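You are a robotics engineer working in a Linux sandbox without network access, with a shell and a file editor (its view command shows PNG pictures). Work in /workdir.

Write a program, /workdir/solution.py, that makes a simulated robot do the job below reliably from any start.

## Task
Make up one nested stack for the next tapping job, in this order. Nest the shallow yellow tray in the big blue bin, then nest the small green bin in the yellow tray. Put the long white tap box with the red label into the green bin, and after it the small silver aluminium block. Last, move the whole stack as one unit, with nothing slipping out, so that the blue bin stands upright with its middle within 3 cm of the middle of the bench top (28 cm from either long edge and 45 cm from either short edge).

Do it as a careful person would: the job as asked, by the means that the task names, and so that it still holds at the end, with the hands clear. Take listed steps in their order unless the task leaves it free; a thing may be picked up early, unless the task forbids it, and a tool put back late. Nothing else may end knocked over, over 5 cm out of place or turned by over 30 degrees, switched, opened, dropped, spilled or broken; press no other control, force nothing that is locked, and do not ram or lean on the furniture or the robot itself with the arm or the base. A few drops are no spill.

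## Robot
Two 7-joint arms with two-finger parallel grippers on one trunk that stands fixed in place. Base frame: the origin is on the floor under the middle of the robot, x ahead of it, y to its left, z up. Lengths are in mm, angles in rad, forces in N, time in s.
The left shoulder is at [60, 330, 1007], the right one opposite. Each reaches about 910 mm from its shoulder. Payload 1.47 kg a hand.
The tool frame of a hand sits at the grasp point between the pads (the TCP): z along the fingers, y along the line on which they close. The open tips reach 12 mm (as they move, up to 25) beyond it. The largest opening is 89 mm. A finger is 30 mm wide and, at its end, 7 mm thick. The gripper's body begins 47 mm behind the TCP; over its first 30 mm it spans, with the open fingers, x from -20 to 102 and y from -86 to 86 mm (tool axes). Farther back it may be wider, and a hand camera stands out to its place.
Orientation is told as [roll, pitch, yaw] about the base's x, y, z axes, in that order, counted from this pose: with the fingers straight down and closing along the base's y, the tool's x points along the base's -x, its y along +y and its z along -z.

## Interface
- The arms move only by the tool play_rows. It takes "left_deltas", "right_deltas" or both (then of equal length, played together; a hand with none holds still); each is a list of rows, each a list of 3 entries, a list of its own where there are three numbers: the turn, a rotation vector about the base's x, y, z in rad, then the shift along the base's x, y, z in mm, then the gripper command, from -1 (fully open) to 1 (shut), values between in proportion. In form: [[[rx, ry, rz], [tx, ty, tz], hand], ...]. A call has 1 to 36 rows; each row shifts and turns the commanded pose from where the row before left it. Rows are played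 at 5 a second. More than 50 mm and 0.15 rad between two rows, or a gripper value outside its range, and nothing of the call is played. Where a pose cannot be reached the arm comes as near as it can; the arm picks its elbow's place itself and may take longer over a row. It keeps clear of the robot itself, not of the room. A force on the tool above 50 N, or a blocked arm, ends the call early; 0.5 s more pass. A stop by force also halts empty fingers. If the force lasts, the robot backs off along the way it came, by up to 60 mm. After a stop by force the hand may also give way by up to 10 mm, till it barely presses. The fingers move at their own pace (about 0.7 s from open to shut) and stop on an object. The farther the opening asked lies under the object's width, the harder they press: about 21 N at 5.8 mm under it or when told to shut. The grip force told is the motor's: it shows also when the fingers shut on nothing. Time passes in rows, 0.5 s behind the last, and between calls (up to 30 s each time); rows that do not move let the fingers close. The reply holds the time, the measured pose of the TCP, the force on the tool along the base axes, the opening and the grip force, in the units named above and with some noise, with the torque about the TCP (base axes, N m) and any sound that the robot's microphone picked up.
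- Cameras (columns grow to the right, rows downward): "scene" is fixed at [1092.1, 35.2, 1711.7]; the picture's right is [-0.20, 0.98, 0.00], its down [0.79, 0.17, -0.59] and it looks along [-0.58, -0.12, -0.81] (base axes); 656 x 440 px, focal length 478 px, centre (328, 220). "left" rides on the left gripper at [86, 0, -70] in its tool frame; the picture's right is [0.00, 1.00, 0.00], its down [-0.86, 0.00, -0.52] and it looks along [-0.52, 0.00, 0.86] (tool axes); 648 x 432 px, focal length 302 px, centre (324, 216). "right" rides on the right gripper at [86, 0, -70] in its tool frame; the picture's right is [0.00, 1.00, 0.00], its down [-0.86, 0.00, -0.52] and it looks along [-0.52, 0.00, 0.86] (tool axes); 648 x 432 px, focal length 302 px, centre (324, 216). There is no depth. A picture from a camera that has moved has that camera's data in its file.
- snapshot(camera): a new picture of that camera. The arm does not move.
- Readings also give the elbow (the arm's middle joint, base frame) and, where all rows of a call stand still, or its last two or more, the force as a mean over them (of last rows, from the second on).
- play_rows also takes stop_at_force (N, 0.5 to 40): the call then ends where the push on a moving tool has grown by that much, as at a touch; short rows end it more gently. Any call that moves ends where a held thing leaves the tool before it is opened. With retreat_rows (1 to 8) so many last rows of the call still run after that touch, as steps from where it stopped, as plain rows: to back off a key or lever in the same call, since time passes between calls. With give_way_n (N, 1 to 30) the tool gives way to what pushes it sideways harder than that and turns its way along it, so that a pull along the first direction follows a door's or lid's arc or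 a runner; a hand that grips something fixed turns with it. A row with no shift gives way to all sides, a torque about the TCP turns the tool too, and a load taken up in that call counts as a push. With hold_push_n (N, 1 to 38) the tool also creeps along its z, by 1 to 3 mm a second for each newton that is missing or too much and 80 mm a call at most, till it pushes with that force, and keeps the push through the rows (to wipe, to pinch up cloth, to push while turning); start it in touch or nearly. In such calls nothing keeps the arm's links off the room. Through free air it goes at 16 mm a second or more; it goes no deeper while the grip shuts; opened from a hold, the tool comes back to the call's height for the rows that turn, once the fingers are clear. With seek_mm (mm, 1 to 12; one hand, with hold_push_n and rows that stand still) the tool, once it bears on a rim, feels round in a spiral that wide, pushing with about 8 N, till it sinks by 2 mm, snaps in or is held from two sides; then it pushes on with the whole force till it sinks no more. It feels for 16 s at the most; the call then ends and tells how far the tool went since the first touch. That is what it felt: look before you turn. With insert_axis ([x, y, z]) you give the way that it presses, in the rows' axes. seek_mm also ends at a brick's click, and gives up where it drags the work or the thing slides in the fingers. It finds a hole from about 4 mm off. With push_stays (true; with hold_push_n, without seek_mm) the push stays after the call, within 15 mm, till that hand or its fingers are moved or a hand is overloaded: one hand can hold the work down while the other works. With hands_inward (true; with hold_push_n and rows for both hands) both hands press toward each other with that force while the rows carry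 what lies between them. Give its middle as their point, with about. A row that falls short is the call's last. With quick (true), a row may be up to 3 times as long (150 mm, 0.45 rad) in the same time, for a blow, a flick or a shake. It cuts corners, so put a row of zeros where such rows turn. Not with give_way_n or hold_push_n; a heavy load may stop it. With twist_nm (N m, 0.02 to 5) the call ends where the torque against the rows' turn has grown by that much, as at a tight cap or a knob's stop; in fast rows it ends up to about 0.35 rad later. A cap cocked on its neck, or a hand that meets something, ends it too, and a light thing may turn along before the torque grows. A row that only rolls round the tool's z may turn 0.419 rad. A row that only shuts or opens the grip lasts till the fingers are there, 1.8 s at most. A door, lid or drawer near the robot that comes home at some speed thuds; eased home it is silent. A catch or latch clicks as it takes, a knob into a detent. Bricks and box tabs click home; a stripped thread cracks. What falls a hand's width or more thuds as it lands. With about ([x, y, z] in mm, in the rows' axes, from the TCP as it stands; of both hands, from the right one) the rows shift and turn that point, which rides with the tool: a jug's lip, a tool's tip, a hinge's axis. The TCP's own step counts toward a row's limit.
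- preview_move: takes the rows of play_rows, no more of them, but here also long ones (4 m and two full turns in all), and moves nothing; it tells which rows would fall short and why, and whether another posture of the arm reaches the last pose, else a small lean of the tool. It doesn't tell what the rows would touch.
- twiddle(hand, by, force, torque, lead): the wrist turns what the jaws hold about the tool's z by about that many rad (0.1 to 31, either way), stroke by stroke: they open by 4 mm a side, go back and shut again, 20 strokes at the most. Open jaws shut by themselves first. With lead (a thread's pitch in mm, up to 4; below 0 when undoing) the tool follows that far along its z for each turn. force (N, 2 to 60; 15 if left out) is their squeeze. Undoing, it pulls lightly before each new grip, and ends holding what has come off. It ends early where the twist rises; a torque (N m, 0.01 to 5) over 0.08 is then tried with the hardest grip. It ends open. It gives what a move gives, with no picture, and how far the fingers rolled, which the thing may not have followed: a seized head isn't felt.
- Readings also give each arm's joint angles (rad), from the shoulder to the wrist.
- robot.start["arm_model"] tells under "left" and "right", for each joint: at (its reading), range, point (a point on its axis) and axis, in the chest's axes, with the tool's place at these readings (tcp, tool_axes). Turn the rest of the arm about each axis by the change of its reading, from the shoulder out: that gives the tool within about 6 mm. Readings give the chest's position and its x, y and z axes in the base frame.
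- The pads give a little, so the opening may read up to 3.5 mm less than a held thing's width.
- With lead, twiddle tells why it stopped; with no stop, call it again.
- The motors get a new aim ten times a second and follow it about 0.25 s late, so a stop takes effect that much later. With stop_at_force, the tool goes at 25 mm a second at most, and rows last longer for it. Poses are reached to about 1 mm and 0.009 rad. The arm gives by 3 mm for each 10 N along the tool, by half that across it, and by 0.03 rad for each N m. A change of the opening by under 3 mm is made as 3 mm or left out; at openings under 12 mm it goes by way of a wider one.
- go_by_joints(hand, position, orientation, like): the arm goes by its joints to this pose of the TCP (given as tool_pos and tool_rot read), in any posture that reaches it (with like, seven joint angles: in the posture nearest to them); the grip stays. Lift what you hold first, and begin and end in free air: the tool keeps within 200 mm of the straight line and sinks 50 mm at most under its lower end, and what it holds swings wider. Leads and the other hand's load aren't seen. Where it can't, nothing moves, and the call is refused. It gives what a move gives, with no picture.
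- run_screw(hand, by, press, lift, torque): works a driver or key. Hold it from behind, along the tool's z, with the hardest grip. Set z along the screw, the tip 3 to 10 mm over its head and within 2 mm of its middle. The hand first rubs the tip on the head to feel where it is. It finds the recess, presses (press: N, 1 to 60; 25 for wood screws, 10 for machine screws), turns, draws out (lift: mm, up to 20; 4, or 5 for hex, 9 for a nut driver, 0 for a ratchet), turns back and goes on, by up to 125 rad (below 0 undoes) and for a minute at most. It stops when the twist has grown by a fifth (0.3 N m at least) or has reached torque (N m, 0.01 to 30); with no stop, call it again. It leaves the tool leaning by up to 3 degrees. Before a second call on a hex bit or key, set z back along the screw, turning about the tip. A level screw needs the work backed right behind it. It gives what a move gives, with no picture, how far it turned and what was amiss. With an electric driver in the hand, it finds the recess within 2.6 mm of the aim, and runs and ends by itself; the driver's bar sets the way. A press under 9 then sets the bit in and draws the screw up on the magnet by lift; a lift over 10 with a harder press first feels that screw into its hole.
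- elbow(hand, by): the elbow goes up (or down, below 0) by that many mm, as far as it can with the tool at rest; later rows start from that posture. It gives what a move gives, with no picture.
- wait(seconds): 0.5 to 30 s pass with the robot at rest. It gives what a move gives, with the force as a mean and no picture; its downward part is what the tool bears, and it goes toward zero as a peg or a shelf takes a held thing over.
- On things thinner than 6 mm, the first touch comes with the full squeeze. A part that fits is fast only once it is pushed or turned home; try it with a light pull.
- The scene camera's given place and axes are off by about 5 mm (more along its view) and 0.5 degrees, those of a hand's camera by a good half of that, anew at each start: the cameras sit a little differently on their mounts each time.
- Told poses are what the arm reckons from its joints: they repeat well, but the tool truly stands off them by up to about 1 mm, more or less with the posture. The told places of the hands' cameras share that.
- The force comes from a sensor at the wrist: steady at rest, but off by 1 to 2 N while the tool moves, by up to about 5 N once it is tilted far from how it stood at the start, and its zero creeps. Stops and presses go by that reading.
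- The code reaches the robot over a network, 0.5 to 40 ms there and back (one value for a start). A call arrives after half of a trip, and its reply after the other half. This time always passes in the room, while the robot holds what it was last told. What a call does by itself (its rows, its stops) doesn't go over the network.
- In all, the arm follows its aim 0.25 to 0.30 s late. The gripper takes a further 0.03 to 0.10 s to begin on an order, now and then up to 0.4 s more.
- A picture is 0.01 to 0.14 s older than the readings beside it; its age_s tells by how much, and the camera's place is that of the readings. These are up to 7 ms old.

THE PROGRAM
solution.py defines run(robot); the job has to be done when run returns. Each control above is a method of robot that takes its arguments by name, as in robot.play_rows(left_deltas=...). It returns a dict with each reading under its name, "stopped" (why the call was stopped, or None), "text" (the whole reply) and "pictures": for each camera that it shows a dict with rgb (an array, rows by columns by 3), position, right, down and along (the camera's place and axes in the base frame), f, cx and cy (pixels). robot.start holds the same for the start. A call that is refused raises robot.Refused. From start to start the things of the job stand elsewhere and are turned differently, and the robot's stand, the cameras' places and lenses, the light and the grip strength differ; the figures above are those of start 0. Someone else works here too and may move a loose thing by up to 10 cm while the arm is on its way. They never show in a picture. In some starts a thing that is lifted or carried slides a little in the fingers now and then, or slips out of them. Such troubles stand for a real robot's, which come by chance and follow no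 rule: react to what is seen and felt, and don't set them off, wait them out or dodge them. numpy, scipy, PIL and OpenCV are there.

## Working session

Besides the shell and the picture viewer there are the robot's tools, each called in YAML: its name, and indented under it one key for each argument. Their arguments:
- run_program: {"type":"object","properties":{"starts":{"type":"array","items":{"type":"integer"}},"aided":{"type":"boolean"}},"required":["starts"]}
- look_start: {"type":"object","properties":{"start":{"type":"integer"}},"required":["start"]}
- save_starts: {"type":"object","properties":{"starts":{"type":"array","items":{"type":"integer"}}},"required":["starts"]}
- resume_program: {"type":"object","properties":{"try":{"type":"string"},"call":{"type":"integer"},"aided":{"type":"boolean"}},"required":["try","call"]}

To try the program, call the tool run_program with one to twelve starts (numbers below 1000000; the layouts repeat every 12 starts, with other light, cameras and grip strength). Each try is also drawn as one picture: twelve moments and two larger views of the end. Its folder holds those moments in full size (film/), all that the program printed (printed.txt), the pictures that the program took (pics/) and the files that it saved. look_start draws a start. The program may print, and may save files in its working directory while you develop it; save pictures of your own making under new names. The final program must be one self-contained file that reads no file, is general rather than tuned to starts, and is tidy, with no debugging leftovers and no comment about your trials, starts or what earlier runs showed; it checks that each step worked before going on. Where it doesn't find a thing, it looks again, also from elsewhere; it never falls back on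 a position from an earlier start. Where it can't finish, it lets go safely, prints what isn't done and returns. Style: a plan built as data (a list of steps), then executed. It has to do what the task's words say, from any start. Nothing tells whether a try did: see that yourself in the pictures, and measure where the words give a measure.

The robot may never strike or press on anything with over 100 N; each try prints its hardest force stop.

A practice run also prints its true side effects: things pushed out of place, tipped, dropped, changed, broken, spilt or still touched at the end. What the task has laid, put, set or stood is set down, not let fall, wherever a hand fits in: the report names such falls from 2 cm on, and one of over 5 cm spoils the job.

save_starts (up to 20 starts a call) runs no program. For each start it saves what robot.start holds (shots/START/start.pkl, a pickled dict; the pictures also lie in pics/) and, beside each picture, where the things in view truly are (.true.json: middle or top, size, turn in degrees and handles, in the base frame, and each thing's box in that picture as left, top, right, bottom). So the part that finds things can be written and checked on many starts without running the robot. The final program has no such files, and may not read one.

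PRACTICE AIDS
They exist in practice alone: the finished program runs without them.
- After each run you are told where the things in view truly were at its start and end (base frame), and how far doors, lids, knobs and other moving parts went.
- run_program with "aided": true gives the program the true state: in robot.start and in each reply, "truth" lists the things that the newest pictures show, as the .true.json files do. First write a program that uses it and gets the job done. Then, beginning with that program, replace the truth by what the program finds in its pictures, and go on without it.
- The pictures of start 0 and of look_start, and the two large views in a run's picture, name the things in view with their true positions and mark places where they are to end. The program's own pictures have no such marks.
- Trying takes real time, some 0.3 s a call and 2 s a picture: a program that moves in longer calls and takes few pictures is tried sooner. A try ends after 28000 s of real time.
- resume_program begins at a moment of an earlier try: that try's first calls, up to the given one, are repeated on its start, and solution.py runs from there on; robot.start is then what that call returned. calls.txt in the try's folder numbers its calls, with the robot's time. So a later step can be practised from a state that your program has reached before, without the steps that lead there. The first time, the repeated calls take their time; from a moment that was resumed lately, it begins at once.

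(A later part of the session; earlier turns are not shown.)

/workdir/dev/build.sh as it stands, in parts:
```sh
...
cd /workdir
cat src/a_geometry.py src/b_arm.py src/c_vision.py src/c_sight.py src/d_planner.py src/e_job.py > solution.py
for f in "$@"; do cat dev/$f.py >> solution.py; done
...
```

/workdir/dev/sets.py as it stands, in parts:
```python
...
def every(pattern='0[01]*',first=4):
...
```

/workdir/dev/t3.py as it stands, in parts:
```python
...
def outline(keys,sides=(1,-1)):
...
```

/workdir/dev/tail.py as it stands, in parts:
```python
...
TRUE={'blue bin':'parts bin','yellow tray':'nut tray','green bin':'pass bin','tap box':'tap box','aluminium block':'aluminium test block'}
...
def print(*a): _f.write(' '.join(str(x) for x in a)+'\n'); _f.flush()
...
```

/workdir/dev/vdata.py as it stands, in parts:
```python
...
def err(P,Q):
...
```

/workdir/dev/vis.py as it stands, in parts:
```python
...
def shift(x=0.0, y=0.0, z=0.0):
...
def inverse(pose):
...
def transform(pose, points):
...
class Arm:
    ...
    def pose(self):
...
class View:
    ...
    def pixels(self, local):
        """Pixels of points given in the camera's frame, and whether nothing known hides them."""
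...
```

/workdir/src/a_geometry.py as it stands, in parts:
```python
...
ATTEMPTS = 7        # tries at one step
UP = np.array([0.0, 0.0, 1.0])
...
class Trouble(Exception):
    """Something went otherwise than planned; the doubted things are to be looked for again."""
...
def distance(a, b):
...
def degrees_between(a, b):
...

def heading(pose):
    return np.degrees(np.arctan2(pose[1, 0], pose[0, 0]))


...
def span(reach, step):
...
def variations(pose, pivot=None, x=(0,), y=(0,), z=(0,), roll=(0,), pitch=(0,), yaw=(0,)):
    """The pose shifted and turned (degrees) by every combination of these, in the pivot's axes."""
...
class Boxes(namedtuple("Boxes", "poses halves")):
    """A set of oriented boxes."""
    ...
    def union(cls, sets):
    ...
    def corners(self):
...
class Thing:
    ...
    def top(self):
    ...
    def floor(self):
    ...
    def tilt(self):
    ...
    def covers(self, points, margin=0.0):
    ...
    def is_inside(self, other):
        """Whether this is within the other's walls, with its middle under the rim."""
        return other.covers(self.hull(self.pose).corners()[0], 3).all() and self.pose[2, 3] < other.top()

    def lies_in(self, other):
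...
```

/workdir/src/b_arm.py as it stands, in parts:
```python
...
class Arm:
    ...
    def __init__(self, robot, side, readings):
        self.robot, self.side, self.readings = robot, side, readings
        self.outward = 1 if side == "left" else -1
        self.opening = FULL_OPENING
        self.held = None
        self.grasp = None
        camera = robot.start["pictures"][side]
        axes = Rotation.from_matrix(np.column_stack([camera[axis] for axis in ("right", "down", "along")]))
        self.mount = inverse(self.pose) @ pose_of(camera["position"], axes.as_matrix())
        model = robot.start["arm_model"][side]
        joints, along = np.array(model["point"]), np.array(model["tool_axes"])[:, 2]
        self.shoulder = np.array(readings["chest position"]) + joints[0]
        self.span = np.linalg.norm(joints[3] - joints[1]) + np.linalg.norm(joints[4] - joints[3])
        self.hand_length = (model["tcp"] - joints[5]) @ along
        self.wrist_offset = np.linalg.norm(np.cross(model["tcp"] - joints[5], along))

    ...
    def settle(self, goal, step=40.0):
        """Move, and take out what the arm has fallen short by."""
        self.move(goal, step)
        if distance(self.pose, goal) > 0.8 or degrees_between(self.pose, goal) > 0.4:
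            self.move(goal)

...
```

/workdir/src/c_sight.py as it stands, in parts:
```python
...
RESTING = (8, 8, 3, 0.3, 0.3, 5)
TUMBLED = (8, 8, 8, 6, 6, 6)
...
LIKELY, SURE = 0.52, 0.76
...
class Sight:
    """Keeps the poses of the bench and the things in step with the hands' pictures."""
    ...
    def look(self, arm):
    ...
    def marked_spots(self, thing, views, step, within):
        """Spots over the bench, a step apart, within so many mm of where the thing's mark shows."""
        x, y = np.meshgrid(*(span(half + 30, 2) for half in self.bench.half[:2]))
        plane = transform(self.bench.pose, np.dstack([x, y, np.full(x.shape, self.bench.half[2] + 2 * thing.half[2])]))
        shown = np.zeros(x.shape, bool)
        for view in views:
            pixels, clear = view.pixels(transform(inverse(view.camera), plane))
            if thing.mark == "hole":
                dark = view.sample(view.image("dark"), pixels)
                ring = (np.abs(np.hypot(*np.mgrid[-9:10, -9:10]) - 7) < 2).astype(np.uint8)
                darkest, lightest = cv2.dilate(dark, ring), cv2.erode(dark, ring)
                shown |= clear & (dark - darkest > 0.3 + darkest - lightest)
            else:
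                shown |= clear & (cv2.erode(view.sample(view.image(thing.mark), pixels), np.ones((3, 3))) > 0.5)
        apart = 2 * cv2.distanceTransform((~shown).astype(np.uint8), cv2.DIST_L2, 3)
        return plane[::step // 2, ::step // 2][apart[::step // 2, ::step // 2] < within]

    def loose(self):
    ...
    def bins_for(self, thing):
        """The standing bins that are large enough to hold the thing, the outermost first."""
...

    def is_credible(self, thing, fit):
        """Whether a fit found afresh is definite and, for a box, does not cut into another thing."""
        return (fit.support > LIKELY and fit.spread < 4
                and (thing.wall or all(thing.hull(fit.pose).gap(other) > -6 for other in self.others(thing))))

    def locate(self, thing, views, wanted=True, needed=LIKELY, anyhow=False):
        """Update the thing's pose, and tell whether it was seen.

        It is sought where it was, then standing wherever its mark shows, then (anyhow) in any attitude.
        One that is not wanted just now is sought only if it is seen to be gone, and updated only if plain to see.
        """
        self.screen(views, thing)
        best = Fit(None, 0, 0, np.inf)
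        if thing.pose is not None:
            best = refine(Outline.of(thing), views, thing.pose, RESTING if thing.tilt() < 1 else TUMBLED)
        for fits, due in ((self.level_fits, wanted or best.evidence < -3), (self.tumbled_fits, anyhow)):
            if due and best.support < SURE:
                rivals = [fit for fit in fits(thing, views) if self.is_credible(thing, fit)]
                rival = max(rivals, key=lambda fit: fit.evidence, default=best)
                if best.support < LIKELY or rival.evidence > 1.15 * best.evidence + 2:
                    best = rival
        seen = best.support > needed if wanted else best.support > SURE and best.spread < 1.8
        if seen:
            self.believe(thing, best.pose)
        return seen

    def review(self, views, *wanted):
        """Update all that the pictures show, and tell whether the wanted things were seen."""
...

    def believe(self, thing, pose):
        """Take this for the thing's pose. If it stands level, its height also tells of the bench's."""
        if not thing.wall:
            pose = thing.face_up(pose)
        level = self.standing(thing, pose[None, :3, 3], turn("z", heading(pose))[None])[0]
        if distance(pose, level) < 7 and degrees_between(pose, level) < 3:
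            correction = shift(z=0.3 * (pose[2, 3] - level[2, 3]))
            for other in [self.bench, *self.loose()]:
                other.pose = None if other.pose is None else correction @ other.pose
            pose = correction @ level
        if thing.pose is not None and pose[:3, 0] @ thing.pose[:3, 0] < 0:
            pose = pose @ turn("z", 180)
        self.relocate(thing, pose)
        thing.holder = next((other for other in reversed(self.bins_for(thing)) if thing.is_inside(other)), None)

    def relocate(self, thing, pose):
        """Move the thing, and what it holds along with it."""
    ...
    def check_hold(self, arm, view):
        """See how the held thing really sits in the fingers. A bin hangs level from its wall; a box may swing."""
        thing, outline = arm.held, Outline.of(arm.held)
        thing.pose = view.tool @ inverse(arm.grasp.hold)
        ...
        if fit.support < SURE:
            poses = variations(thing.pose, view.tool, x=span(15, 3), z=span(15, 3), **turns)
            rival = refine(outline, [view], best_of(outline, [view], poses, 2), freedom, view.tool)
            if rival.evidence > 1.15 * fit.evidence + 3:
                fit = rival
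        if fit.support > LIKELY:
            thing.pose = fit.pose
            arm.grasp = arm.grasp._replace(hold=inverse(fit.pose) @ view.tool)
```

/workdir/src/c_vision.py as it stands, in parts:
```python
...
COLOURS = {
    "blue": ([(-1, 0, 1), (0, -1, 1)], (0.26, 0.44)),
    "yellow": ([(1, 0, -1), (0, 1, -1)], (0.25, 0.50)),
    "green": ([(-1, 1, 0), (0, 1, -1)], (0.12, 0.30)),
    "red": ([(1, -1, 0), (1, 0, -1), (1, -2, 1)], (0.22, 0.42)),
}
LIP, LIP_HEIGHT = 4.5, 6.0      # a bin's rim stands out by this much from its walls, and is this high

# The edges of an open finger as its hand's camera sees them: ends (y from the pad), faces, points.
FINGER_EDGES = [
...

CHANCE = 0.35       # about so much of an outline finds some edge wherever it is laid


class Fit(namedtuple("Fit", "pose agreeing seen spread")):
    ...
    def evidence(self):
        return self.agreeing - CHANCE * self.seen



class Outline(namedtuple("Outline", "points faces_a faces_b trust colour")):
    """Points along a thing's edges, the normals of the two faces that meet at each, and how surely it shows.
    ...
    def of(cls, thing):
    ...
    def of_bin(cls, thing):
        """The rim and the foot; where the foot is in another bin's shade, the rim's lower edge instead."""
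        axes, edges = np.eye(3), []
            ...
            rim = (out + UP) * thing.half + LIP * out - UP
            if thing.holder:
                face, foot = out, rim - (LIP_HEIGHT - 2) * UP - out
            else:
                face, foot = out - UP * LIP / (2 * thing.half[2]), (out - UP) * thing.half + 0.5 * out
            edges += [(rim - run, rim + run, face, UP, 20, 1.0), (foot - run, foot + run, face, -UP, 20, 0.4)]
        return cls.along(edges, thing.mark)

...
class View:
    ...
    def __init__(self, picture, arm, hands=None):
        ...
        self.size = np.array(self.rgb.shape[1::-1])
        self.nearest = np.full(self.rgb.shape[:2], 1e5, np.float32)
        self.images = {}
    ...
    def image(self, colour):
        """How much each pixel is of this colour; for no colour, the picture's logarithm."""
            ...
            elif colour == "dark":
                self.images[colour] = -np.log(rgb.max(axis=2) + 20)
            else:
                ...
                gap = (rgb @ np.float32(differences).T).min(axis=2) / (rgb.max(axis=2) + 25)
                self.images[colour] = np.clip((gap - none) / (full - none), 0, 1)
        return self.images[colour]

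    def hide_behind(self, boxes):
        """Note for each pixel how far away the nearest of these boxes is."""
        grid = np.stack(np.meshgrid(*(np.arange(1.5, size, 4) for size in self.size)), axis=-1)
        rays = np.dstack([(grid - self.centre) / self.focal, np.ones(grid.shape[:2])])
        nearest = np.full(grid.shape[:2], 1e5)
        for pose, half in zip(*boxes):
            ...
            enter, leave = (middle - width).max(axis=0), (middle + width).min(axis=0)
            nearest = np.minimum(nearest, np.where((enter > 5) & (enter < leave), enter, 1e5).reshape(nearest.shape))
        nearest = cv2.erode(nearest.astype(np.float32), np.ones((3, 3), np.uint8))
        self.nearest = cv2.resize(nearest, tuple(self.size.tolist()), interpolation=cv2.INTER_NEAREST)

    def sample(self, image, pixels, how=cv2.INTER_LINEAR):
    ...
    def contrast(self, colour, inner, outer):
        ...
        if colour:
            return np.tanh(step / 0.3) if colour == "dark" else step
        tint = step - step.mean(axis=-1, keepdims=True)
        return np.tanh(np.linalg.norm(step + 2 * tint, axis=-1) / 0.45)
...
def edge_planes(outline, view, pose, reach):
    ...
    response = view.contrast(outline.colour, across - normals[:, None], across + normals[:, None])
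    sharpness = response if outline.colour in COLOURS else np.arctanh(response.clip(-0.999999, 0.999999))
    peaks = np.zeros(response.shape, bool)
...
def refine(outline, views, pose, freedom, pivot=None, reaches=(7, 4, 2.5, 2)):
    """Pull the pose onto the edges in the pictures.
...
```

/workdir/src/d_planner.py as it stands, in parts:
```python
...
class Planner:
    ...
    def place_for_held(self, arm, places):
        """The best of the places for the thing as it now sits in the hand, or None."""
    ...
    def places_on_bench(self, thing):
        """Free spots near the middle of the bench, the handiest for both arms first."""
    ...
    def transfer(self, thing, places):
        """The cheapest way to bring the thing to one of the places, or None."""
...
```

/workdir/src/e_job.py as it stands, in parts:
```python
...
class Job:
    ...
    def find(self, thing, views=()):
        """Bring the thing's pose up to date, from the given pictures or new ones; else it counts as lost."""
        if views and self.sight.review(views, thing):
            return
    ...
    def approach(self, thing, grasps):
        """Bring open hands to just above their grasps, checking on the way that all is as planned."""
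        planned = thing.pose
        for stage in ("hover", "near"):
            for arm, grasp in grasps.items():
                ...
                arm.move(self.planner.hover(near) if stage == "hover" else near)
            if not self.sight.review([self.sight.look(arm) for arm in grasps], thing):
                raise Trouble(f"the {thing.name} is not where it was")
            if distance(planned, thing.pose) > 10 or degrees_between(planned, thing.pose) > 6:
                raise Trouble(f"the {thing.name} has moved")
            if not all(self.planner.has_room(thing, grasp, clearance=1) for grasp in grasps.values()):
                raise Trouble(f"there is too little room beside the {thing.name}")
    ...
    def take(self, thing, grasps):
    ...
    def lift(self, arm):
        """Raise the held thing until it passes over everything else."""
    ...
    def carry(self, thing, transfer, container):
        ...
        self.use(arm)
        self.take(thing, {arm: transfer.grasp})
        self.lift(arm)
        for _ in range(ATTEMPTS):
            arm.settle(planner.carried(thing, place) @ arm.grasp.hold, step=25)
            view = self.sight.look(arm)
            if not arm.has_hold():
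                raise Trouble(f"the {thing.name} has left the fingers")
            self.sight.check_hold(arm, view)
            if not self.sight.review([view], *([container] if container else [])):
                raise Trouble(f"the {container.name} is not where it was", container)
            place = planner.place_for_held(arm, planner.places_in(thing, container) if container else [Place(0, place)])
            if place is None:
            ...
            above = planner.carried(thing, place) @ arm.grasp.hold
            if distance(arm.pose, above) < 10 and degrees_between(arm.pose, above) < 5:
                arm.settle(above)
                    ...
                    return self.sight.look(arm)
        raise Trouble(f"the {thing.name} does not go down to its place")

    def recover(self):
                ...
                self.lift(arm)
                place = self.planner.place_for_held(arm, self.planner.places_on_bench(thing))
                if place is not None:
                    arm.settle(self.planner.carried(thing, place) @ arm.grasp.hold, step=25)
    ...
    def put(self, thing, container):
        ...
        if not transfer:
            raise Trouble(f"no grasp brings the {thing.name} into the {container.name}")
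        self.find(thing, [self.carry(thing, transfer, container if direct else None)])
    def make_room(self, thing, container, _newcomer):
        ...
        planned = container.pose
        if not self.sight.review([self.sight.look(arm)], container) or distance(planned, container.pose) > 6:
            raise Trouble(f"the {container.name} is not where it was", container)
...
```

```bash
cd /workdir && cp -r src /tmp/src_011 && python - <<'EOF'
import re
def sub(path, old, new, n=1):
    s=open(path).read(); assert s.count(old)==n, (path, old, s.count(old)); open(path,'w').write(s.replace(old,new))
V='src/c_vision.py'; S='src/c_sight.py'; G='src/a_geometry.py'
sub(V,'(0.26, 0.44)','(0.08, 0.40)'); sub(V,'(0.25, 0.50)','(0.18, 0.50)'); sub(V,'(0.12, 0.30)','(0.06, 0.30)'); sub(V,'(0.22, 0.42)','(0.10, 0.41)')
sub(V,'''}
LIP, LIP_HEIGHT = 4.5, 6.0      # a bin's rim stands out by this much from its walls, and is this high
''','''}
PLAIN, FULL = 1.05, 1.5         # what a pixel counts that is plainly, or fully, of a colour
LIP, LIP_HEIGHT = 4.5, 4.0      # a bin's rim stands out by this much from its walls, and its outer face is this high
''')
sub(V,'''        return self.agreeing - CHANCE * self.seen


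''','''        return self.agreeing - CHANCE * self.seen

''')
sub(V,'''        """The rim and the foot; where the foot is in another bin's shade, the rim's lower edge instead."""''',
 '''        """The rim's upper and lower edge, and the foot unless that is in another bin's shade."""''')
sub(V,'''            if thing.holder:
                face, foot = out, rim - (LIP_HEIGHT - 2) * UP - out
            else:
                face, foot = out - UP * LIP / (2 * thing.half[2]), (out - UP) * thing.half + 0.5 * out
            edges += [(rim - run, rim + run, face, UP, 20, 1.0), (foot - run, foot + run, face, -UP, 20, 0.4)]
''','''            lip, foot = rim - LIP_HEIGHT * UP - out, (out - UP) * thing.half + 0.5 * out
            edges += [(rim - run, rim + run, out, UP, 20, 1.0),
                      (lip - run, lip + run, out, -UP, 20, 0.4 if thing.holder else 0.1)]
            if not thing.holder:
                edges.append((foot - run, foot + run, out - UP * LIP / (2 * thing.half[2]), -UP, 20, 0.3))
''')
sub(V,"self.images[colour] = -np.log(rgb.max(axis=2) + 20)","self.images[colour] = -np.log(rgb.max(axis=2) + 20) / 0.3")
sub(V,"self.images[colour] = np.clip((gap - none) / (full - none), 0, 1)","self.images[colour] = FULL * np.clip((gap - none) / (full - none), 0, 1)")
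sub(V,'''    def hide_behind(self, boxes):
        """Note for each pixel how far away the nearest of these boxes is."""
        grid = np.stack(np.meshgrid(*(np.arange(1.5, size, 4) for size in self.size)), axis=-1)
''','''    def depths(self, boxes):
        """For every fourth pixel, how far away the nearest of these boxes is."""
        grid = np.stack(np.meshgrid(*(np.arange(2, size, 4) for size in self.size)), axis=-1)
''')
sub(V,"nearest = np.full(grid.shape[:2], 1e5)","nearest = np.full(grid.shape[:2], FAR)")
sub(V,"np.where((enter > 5) & (enter < leave), enter, 1e5)","np.where((enter > 5) & (enter < leave), enter, FAR)")
sub(V,"np.full(self.rgb.shape[:2], 1e5, np.float32)","np.full(self.rgb.shape[:2], FAR, np.float32)")
sub(V,'''        nearest = cv2.erode(nearest.astype(np.float32), np.ones((3, 3), np.uint8))
        self.nearest = cv2.resize(nearest, tuple(self.size.tolist()), interpolation=cv2.INTER_NEAREST)
''','''        return nearest.astype(np.float32)

    def hide_behind(self, boxes):
        nearest = cv2.erode(self.depths(boxes), np.ones((3, 3), np.uint8))
        self.nearest = cv2.resize(nearest, tuple(self.size.tolist()), interpolation=cv2.INTER_NEAREST)

    def colour_on(self, colour, boxes):
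        """How much of this colour shows where these boxes are."""
        return np.count_nonzero((self.image(colour)[2::4, 2::4] > PLAIN) & (self.depths(boxes) < FAR))
''')
sub(V,'''CHANCE = 0.35       # about so much of an outline finds some edge wherever it is laid
''','''CHANCE = 0.35       # about so much of an outline finds some edge wherever it is laid
FAR = 1e5
''')
sub(V,'''            return np.tanh(step / 0.3) if colour == "dark" else step
''','''            return np.tanh(step)
''')
sub(V,"sharpness = response if outline.colour in COLOURS else np.arctanh(response.clip(-0.999999, 0.999999))","sharpness = np.arctanh(response.clip(-0.999999, 0.999999))")
sub(S,"dark - darkest > 0.3 + darkest - lightest","dark - darkest > 1 + darkest - lightest")
sub(S,"np.ones((3, 3))) > 0.5)","np.ones((3, 3))) > PLAIN)")
sub(S,'''        apart = 2 * cv2.distanceTransform((~shown).astype(np.uint8), cv2.DIST_L2, 3)
        return plane[::step // 2, ::step // 2][apart[::step // 2, ::step // 2] < within]
''','''        near = cv2.distanceTransform((~shown).astype(np.uint8), cv2.DIST_L2, 3) < within / 2
        return plane[::step // 2, ::step // 2][near[::step // 2, ::step // 2]]
''')
sub(S,'''    def is_credible(self''','''    def weighed(self, thing, views, fit):
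        """The fit counts the less, the more of the thing's colour shows on the bench outside it."""
        if thing.mark not in COLOURS:
            return fit
        hull = Boxes(fit.pose[None], thing.half[None] + 12)
        within, total = (20 + sum(view.colour_on(thing.mark, boxes) for view in views)
                         for boxes in (hull, Boxes.union([hull, self.bench.boxes()])))
        return fit._replace(agreeing=fit.agreeing * min(1.0, 1.1 * within / total))

    def is_credible(self''')
sub(S,'''            best = refine(Outline.of(thing), views, thing.pose, RESTING if thing.tilt() < 1 else TUMBLED)
''','''            freedom = RESTING if thing.tilt() < 1 else TUMBLED
            best = self.weighed(thing, views, refine(Outline.of(thing), views, thing.pose, freedom))
''')
sub(S,'''                rivals = [fit for fit in fits(thing, views) if self.is_credible(thing, fit)]
                rival = max(rivals, key=lambda fit: fit.evidence, default=best)
''','''                rivals = [self.weighed(thing, views, fit) for fit in fits(thing, views)]
                rival = max((fit for fit in rivals if self.is_credible(thing, fit)),
                            key=lambda fit: fit.evidence, default=best)
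''')
sub(S,'''        thing.holder = next((other for other in reversed(self.bins_for(thing)) if thing.is_inside(other)), None)
''','''        for each in self.loose():
            each.holder = next((other for other in reversed(self.bins_for(each))
                                if each.pose is not None and each.is_inside(other)), None)
''')
sub(G,'''        """Whether this is within the other's walls, with its middle under the rim."""
        return other.covers(self.hull(self.pose).corners()[0], 3).all() and self.pose[2, 3] < other.top()
''','''        """Whether this is within the other's walls, with its middle between the floor and the rim."""
        return other.covers(self.hull(self.pose).corners()[0], 3).all() and other.floor() < self.pose[2, 3] < other.top()
''')
EOF
cd dev && cat > t16.py <<'EOF'
from sets import *
R={}
for d,i,l,v,T,S in every(sys.argv[1],0):
    for n in ('blue bin','yellow tray','green bin','tap box'):
        t=T[n]
        if TRUE[n] not in l['now'] or l['held']==n: continue
        hull=Boxes(t.pose[None],t.half[None]+12)
        a,b=(20+v.colour_on(t.mark,x) for x in (hull,Boxes.union([hull,S.bench.boxes()])))
        R.setdefault(n,[]).append((a/b,a,d,i))
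for n,r in R.items(): print(n,len(r),np.percentile([x[0] for x in r],[0,1,5,10,25,50]).round(2),[(round(x[0],2),*x[1:]) for x in sorted(r)[:5]])
EOF
export OMP_NUM_THREADS=1; (python t16.py '00*' & python t16.py '01*'; wait)
```

```text
blue bin 455 [0.26 0.66 0.94 0.99 1.   1.  ] [(np.float64(0.26), np.int64(70), '011_start9', 4), (np.float64(0.38), np.int64(26), '011_start26', 8), (np.float64(0.56), np.int64(31), '011_start24', 5), (np.float64(0.58), np.int64(137), '010_start3', 8), (np.float64(0.63), np.int64(238), '011_start26', 4)]
yellow tray 439 [1. 1. 1. 1. 1. 1.] [(np.float64(1.0), np.int64(20), '010_start1', 9), (np.float64(1.0), np.int64(20), '010_start1', 13), (np.float64(1.0), np.int64(20), '010_start1', 19), (np.float64(1.0), np.int64(20), '010_start2', 9), (np.float64(1.0), np.int64(20), '010_start2', 12)]
green bin 441 [1. 1. 1. 1. 1. 1.] [(np.float64(1.0), np.int64(20), '010_start1', 13), (np.float64(1.0), np.int64(20), '010_start2', 15), (np.float64(1.0), np.int64(20), '010_start2', 21), (np.float64(1.0), np.int64(20), '010_start3', 5), (np.float64(1.0), np.int64(20), '010_start3', 16)]
tap box 432 [1. 1. 1. 1. 1. 1.] [(np.float64(1.0), np.int64(20), '010_start1', 3), (np.float64(1.0), np.int64(20), '010_start1', 4), (np.float64(1.0), np.int64(20), '010_start1', 5), (np.float64(1.0), np.int64(20), '010_start1', 6), (np.float64(1.0), np.int64(20), '010_start1', 7)]
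blue bin 534 [0.16 0.48 0.91 0.97 1.   1.  ] [(np.float64(0.16), np.int64(20), '008_start15', 5), (np.float64(0.26), np.int64(67), '008_start9', 4), (np.float64(0.3), np.int64(58), '008_start12', 5), (np.float64(0.31), np.int64(72), '006_start0', 5), (np.float64(0.41), np.int64(70), '008_start16', 18)]
yellow tray 516 [1. 1. 1. 1. 1. 1.] [(np.float64(1.0), np.int64(3449), '007_start5', 5), (np.float64(1.0), np.int64(20), '006_start0', 9), (np.float64(1.0), np.int64(20), '006_start0', 13), (np.float64(1.0), np.int64(20), '006_start0', 24), (np.float64(1.0), np.int64(20), '006_start0', 25)]
green bin 516 [1. 1. 1. 1. 1. 1.] [(np.float64(1.0), np.int64(20), '006_start0', 13), (np.float64(1.0), np.int64(20), '006_start0', 24), (np.float64(1.0), np.int64(20), '006_start0', 25), (np.float64(1.0), np.int64(20), '006_start3', 5), (np.float64(1.0), np.int64(20), '006_start3', 12)]
tap box 516 [0.87 1.   1.   1.   1.   1.  ] [(np.float64(0.87), np.int64(20), '008_start13', 5), (np.float64(0.91), np.int64(20), '008_start13', 8), (np.float64(0.95), np.int64(20), '008_start10', 5), (np.float64(0.96), np.int64(23), '008_start9', 3), (np.float64(0.96), np.int64(26), '008_start9', 4)]
```

```bash
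cd /workdir && python - <<'EOF'
def sub(path, old, new, n=1):
    s=open(path).read(); assert s.count(old)==n, (path, old, s.count(old)); open(path,'w').write(s.replace(old,new))
S='src/c_sight.py'
sub(S,'''        within, total = (20 + sum(view.colour_on(thing.mark, boxes) for view in views)
                         for boxes in (hull, Boxes.union([hull, self.bench.boxes()])))
''','''        top = Boxes((shift(z=self.bench.half[2]) @ self.bench.pose)[None], self.bench.half[None] - 20)
        within, total = (30 + sum(view.colour_on(thing.mark, boxes) for view in views)
                         for boxes in (hull, Boxes.union([hull, top])))
''')
EOF
cd dev && cat > t17.py <<'EOF'
# locate() with a right prior and with a moved one, on the pictures in which the thing is what the hand is at
from sets import *
import copy
rng=np.random.default_rng(1); R={}
for d,i,l,v,T,S in every(sys.argv[1],4):
    for n,t in T.items():
        if TRUE[n] not in l['now'] or l['held']==n or t.pose is None: continue
        px,ok=v.pixels(transform(inverse(v.camera),t.pose[None,None,:3,3]))
        near=np.linalg.norm((v.tool[:3,3]-t.pose[:3,3])[:2])<t.half[0]+40
        if not near or (t.holder and n=='yellow tray' and T['green bin'].holder): continue
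        for mode in ('still','moved'):
            if mode=='moved' and t.holder: continue
            T2=copy.deepcopy(T); S2=Sight(None,S.arms,T2,copy.deepcopy(S.bench)); u=T2[n]
            if l['held']: S2.arms[0].held=T2[l['held']]
            a=rng.uniform(0,7); r=rng.uniform(15,100) if mode=='moved' else 1.5
            S2.relocate(u,shift(r*np.cos(a),r*np.sin(a))@u.pose)
            seen=S2.locate(u,[v]); e=err(u.pose,t.pose); bad=np.hypot(*e[:2])>8 or abs(e[3])>4
            res='miss' if not seen else 'bad' if bad else 'good'
            R.setdefault((n,mode),Counter())[res]+=1
            if res=='bad' or (res=='miss' and mode=='still'): print(res,mode,d,i,n,e.round(),round(r))
for k in sorted(R): print(k,dict(R[k]))
EOF
export OMP_NUM_THREADS=1; time (python t17.py '00*' > /tmp/o1 & python t17.py '01*' > /tmp/o2; wait); cat /tmp/o1 /tmp/o2
```

```text
miss still 006_start0 10 yellow tray [-1. -0.  0.  0.] 2
miss still 006_start3 23 tap box [1. 0. 0. 0.] 2
bad moved 006_start3 25 blue bin [ 47.  50.   0. -90.] 46
bad moved 006_start3 27 blue bin [-28.  -1.   0.   0.] 26
bad moved 007_start5 14 blue bin [-17.   0.  -0.  -0.] 17
bad moved 007_start5 17 blue bin [  3. -60.  -0.   0.] 61
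bad moved 007_start5 32 blue bin [ 48. -51.  -0.  90.] 52
miss still 007_start6 19 tap box [-1. -1.  0.  0.] 2
bad moved 007_start7 6 blue bin [-16.  -0.   0.  -0.] 40
bad moved 008_start10 6 blue bin [20.  0.  0.  0.] 21
bad moved 008_start10 10 blue bin [-50. -50.  -0.  90.] 82
bad moved 008_start10 16 blue bin [ 9. -0.  0.  0.] 16
bad moved 008_start10 18 aluminium block [ 4.  3.  0. -5.] 56
bad moved 008_start10 23 blue bin [-49.  51.   0. -90.] 26
miss still 008_start10 23 tap box [-0. -1.  0.  0.] 2
bad moved 008_start11 12 tap box [-5. -1.  0.  7.] 66
miss still 008_start11 19 tap box [ 1. -1.  0.  0.] 2
bad moved 008_start13 10 blue bin [-15.  -1.  -0.  -0.] 42
bad moved 008_start13 18 blue bin [  3. -31.  -1.   0.] 32
bad moved 008_start13 27 blue bin [-149.    3.   -0.   -2.] 52
bad moved 008_start14 6 blue bin [-15.  -0.  -0.   0.] 80
bad moved 008_start14 10 blue bin [27.  1. -0.  0.] 28
bad moved 008_start15 6 blue bin [-50. -50.   0.  90.] 88
bad moved 008_start15 10 blue bin [ 46. -50.  -0. -90.] 56
bad moved 008_start15 14 blue bin [ 0. 20.  0.  0.] 44
miss still 008_start15 23 tap box [1. 0. 0. 0.] 2
bad moved 008_start15 27 blue bin [38. -0. -0.  0.] 38
bad moved 008_start15 28 blue bin [26.  0.  0. -0.] 27
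bad moved 008_start16 6 blue bin [-14.  -1.  -0.   0.] 79
bad moved 008_start17 18 blue bin [-1.  8.  0.  0.] 27
bad moved 008_start17 19 blue bin [-0. 36.  0.  0.] 21
bad moved 008_start8 6 blue bin [-13.  -1.  -0.   0.] 82
bad moved 008_start8 24 blue bin [-149.   -1.   -0.    0.] 58
bad moved 008_start9 14 blue bin [-0. 21.  0.  0.] 73
bad moved 008_start9 15 blue bin [ 0. 53.  0.  0.] 98
miss still 008_start9 19 tap box [ 1. -0.  0.  0.] 2
bad moved 008_start9 24 blue bin [27.  6. -0.  0.] 28
('aluminium block', 'moved') {'good': 53, 'bad': 1}
('aluminium block', 'still') {'good': 72}
('blue bin', 'moved') {'miss': 61, 'good': 200, 'bad': 28}
('blue bin', 'still') {'good': 289}
('green bin', 'moved') {'good': 36}
('green bin', 'still') {'good': 153}
('tap box', 'moved') {'good': 35, 'bad': 1}
('tap box', 'still') {'good': 111, 'miss': 6}
('yellow tray', 'moved') {'good': 45}
('yellow tray', 'still') {'good': 80, 'miss': 1}
bad moved 010_start1 6 blue bin [-14.  -0.  -0.  -0.] 62
bad moved 010_start1 10 blue bin [ 49. -50.  -0.  90.] 39
miss still 010_start1 20 tap box [-0. -1.  0.  0.] 2
bad moved 010_start2 6 blue bin [-64. -50.   0. -90.] 52
bad moved 010_start2 15 tap box [-26.  31.   0.  -3.] 64
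bad moved 010_start2 26 blue bin [-8. -0. -1.  0.] 16
miss still 010_start3 27 tap box [-1.  1.  0.  0.] 2
bad moved 010_start3 29 blue bin [ 47.  50.  -0. -90.] 25
bad moved 010_start3 31 blue bin [-154.    6.   -0.   -5.] 18
bad moved 010_start3 32 blue bin [ 48. -51.  -0.  90.] 93
bad moved 010_start5 29 blue bin [ 47. -51.   0.  90.] 81
miss still 010_start6 20 tap box [0. 1. 0. 0.] 2
bad moved 011_start10 6 blue bin [ 50. -50.   0. -90.] 70
bad moved 011_start10 7 blue bin [ 50. -50.   0.  90.] 92
bad moved 011_start10 11 blue bin [ 48. -50.   0. -90.] 80
miss still 011_start10 21 tap box [ 1. -1.  0.  0.] 2
bad moved 011_start11 6 blue bin [13.  0. -0.  0.] 18
miss still 011_start11 21 tap box [-1.  0.  0.  0.] 2
bad moved 011_start24 6 blue bin [14. -1. -0. -0.] 16
bad moved 011_start24 14 blue bin [ -0. -71.   0.  -0.] 71
bad moved 011_start24 24 blue bin [40. -8. -0. -0.] 41
bad moved 011_start25 6 blue bin [-15.  -0.  -0.  -0.] 70
bad moved 011_start25 34 blue bin [-150.    2.   -0.   -2.] 97
bad moved 011_start26 9 blue bin [-69. -50.   0.  90.] 88
bad moved 011_start26 17 blue bin [-1. 74.  0. -0.] 75
bad moved 011_start7 6 blue bin [-12.  -0.   0.  -0.] 37
bad moved 011_start7 15 blue bin [ 50.  51.   0. -90.] 96
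bad moved 011_start8 6 blue bin [-13.  -1.  -0.   0.] 85
bad moved 011_start8 24 blue bin [-154.    8.   -0.   -6.] 45
bad moved 011_start9 5 yellow tray [ 1. 40.  1. -1.] 40
bad moved 011_start9 13 tap box [ 38.   4.   0. -43.] 28
miss still 011_start9 20 tap box [-1.  1.  0.  0.] 2
('aluminium block', 'moved') {'good': 37}
('aluminium block', 'still') {'good': 70}
('blue bin', 'moved') {'bad': 23, 'good': 190, 'miss': 47}
('blue bin', 'still') {'good': 260}
('green bin', 'moved') {'good': 28}
('green bin', 'still') {'good': 154}
('tap box', 'moved') {'good': 30, 'miss': 1, 'bad': 2}
('tap box', 'still') {'good': 116, 'miss': 6}
('yellow tray', 'moved') {'good': 34, 'bad': 1}
('yellow tray', 'still') {'good': 63}
real	3m46.539s
user	6m53.585s
sys	0m13.586s
```

```bash
cd /workdir && python - <<'EOF'
def sub(path, old, new, n=1):
    s=open(path).read(); assert s.count(old)==n, (path, old, s.count(old)); open(path,'w').write(s.replace(old,new))
S='src/c_sight.py'; J='src/e_job.py'; G='src/a_geometry.py'; A='src/b_arm.py'
sub(G,'''def heading(pose):''','''def is_near(a, b, mm, degrees):
    return distance(a, b) < mm and degrees_between(a, b) < degrees


def heading(pose):''')
sub(A,"if distance(self.pose, goal) > 0.8 or degrees_between(self.pose, goal) > 0.4:","if not is_near(self.pose, goal, 0.8, 0.4):")
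sub(S,"if distance(pose, level) < 7 and degrees_between(pose, level) < 3:","if is_near(pose, level, 7, 3):")
sub(S,'''    def believe(self, thing, pose):''','''    def confirms(self, views, thing, leeway=10):
        """Whether the thing is seen where it is believed to be. A close view is too partial to follow it farther."""
        expected = thing.pose
        return self.review(views, thing) and is_near(expected, thing.pose, leeway, 0.6 * leeway)

    def believe(self, thing, pose):''')
sub(S,'''            poses = variations(thing.pose, view.tool, x=span(15, 3), z=span(15, 3), **turns)
''','''            poses = np.concatenate([variations(thing.pose, view.tool, x=span(15, 3), z=span(15, 3), **turns),
                                    variations(thing.pose, view.tool, x=span(72, 3), z=span(15, 3))])
''')
sub(S,'''            if rival.evidence > 1.15 * fit.evidence + 3:
                fit = rival
        if fit.support > LIKELY:
            thing.pose = fit.pose
            arm.grasp = arm.grasp._replace(hold=inverse(fit.pose) @ view.tool)
''','''            if rival.evidence > 1.15 * fit.evidence + 3:
                fit = rival
        if fit.support > LIKELY:
            thing.pose = fit.pose
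            arm.grasp = arm.grasp._replace(hold=inverse(fit.pose) @ view.tool)
''')
sub(J,"if views and self.sight.review(views, thing):","if views and thing.pose is not None and self.sight.confirms(views, thing, leeway=15):")
sub(J,'''        planned = thing.pose
        for stage in ("hover", "near"):''','''        for stage in ("hover", "near"):''')
sub(J,'''            if not self.sight.review([self.sight.look(arm) for arm in grasps], thing):
                raise Trouble(f"the {thing.name} is not where it was")
            if distance(planned, thing.pose) > 10 or degrees_between(planned, thing.pose) > 6:
                raise Trouble(f"the {thing.name} has moved")
''','''            if not self.sight.confirms([self.sight.look(arm) for arm in grasps], thing):
                raise Trouble(f"the {thing.name} is not where it was")
''')
sub(J,'''        self.take(thing, {arm: transfer.grasp})
        self.lift(arm)
        for _ in range(ATTEMPTS):
''','''        self.take(thing, {arm: transfer.grasp})
        arm.origin = thing.pose
        self.sight.check_hold(arm, self.sight.look(arm))
        if distance(thing.pose, arm.origin) > 20:
            arm.held = None
            raise Trouble(f"the {thing.name} moved as the fingers came")
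        self.lift(arm)
        for _ in range(4):
''')
sub(J,'''            if not self.sight.review([view], *([container] if container else [])):
                raise Trouble(f"the {container.name} is not where it was", container)
''','''            if not (self.sight.confirms([view], container, leeway=15) if container else self.sight.review([view])):
                raise Trouble(f"the {container.name} is not where it was", container)
''')
sub(J,"if distance(arm.pose, above) < 10 and degrees_between(arm.pose, above) < 5:","if is_near(arm.pose, above, 10, 5):")
sub(J,"if not self.sight.review([self.sight.look(arm)], container) or distance(planned, container.pose) > 6:","if not self.sight.confirms([self.sight.look(arm)], container):")
sub(J,'''raise Trouble(f"no grasp brings the {thing.name} into the {container.name}")''','''raise Trouble(f"no grasp brings the {thing.name} into the {container.name}", container)''')
sub(J,'''raise Trouble(f"the {thing.name} does not go down to its place")''','''raise Trouble(f"the {thing.name} does not go down to its place", *filter(None, [container]))''')
sub(A,'''        self.grasp = None
''','''        self.grasp = None
        self.origin = None      # where the held thing was taken from
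''')
sub(J,'''                place = self.planner.place_for_held(arm, self.planner.places_on_bench(thing))
''','''                place = self.planner.place_for_held(arm, self.planner.places_on_bench(thing, arm.origin))
''')
EOF
grep -n "origin\|places_on_bench" src/*.py
```

```text
src/a_geometry.py:5:Lengths are in mm; a pose is a 4 x 4 matrix in the base frame; a thing's origin is its middle.
src/b_arm.py:12:        self.origin = None      # where the held thing was taken from
src/d_planner.py:121:    def places_on_bench(self, thing):
src/d_planner.py:160:        for spot in self.places_on_bench(thing)[:60]:
src/e_job.py:140:        arm.origin = thing.pose
src/e_job.py:142:        if distance(thing.pose, arm.origin) > 20:
src/e_job.py:178:                place = self.planner.place_for_held(arm, self.planner.places_on_bench(thing, arm.origin))
```

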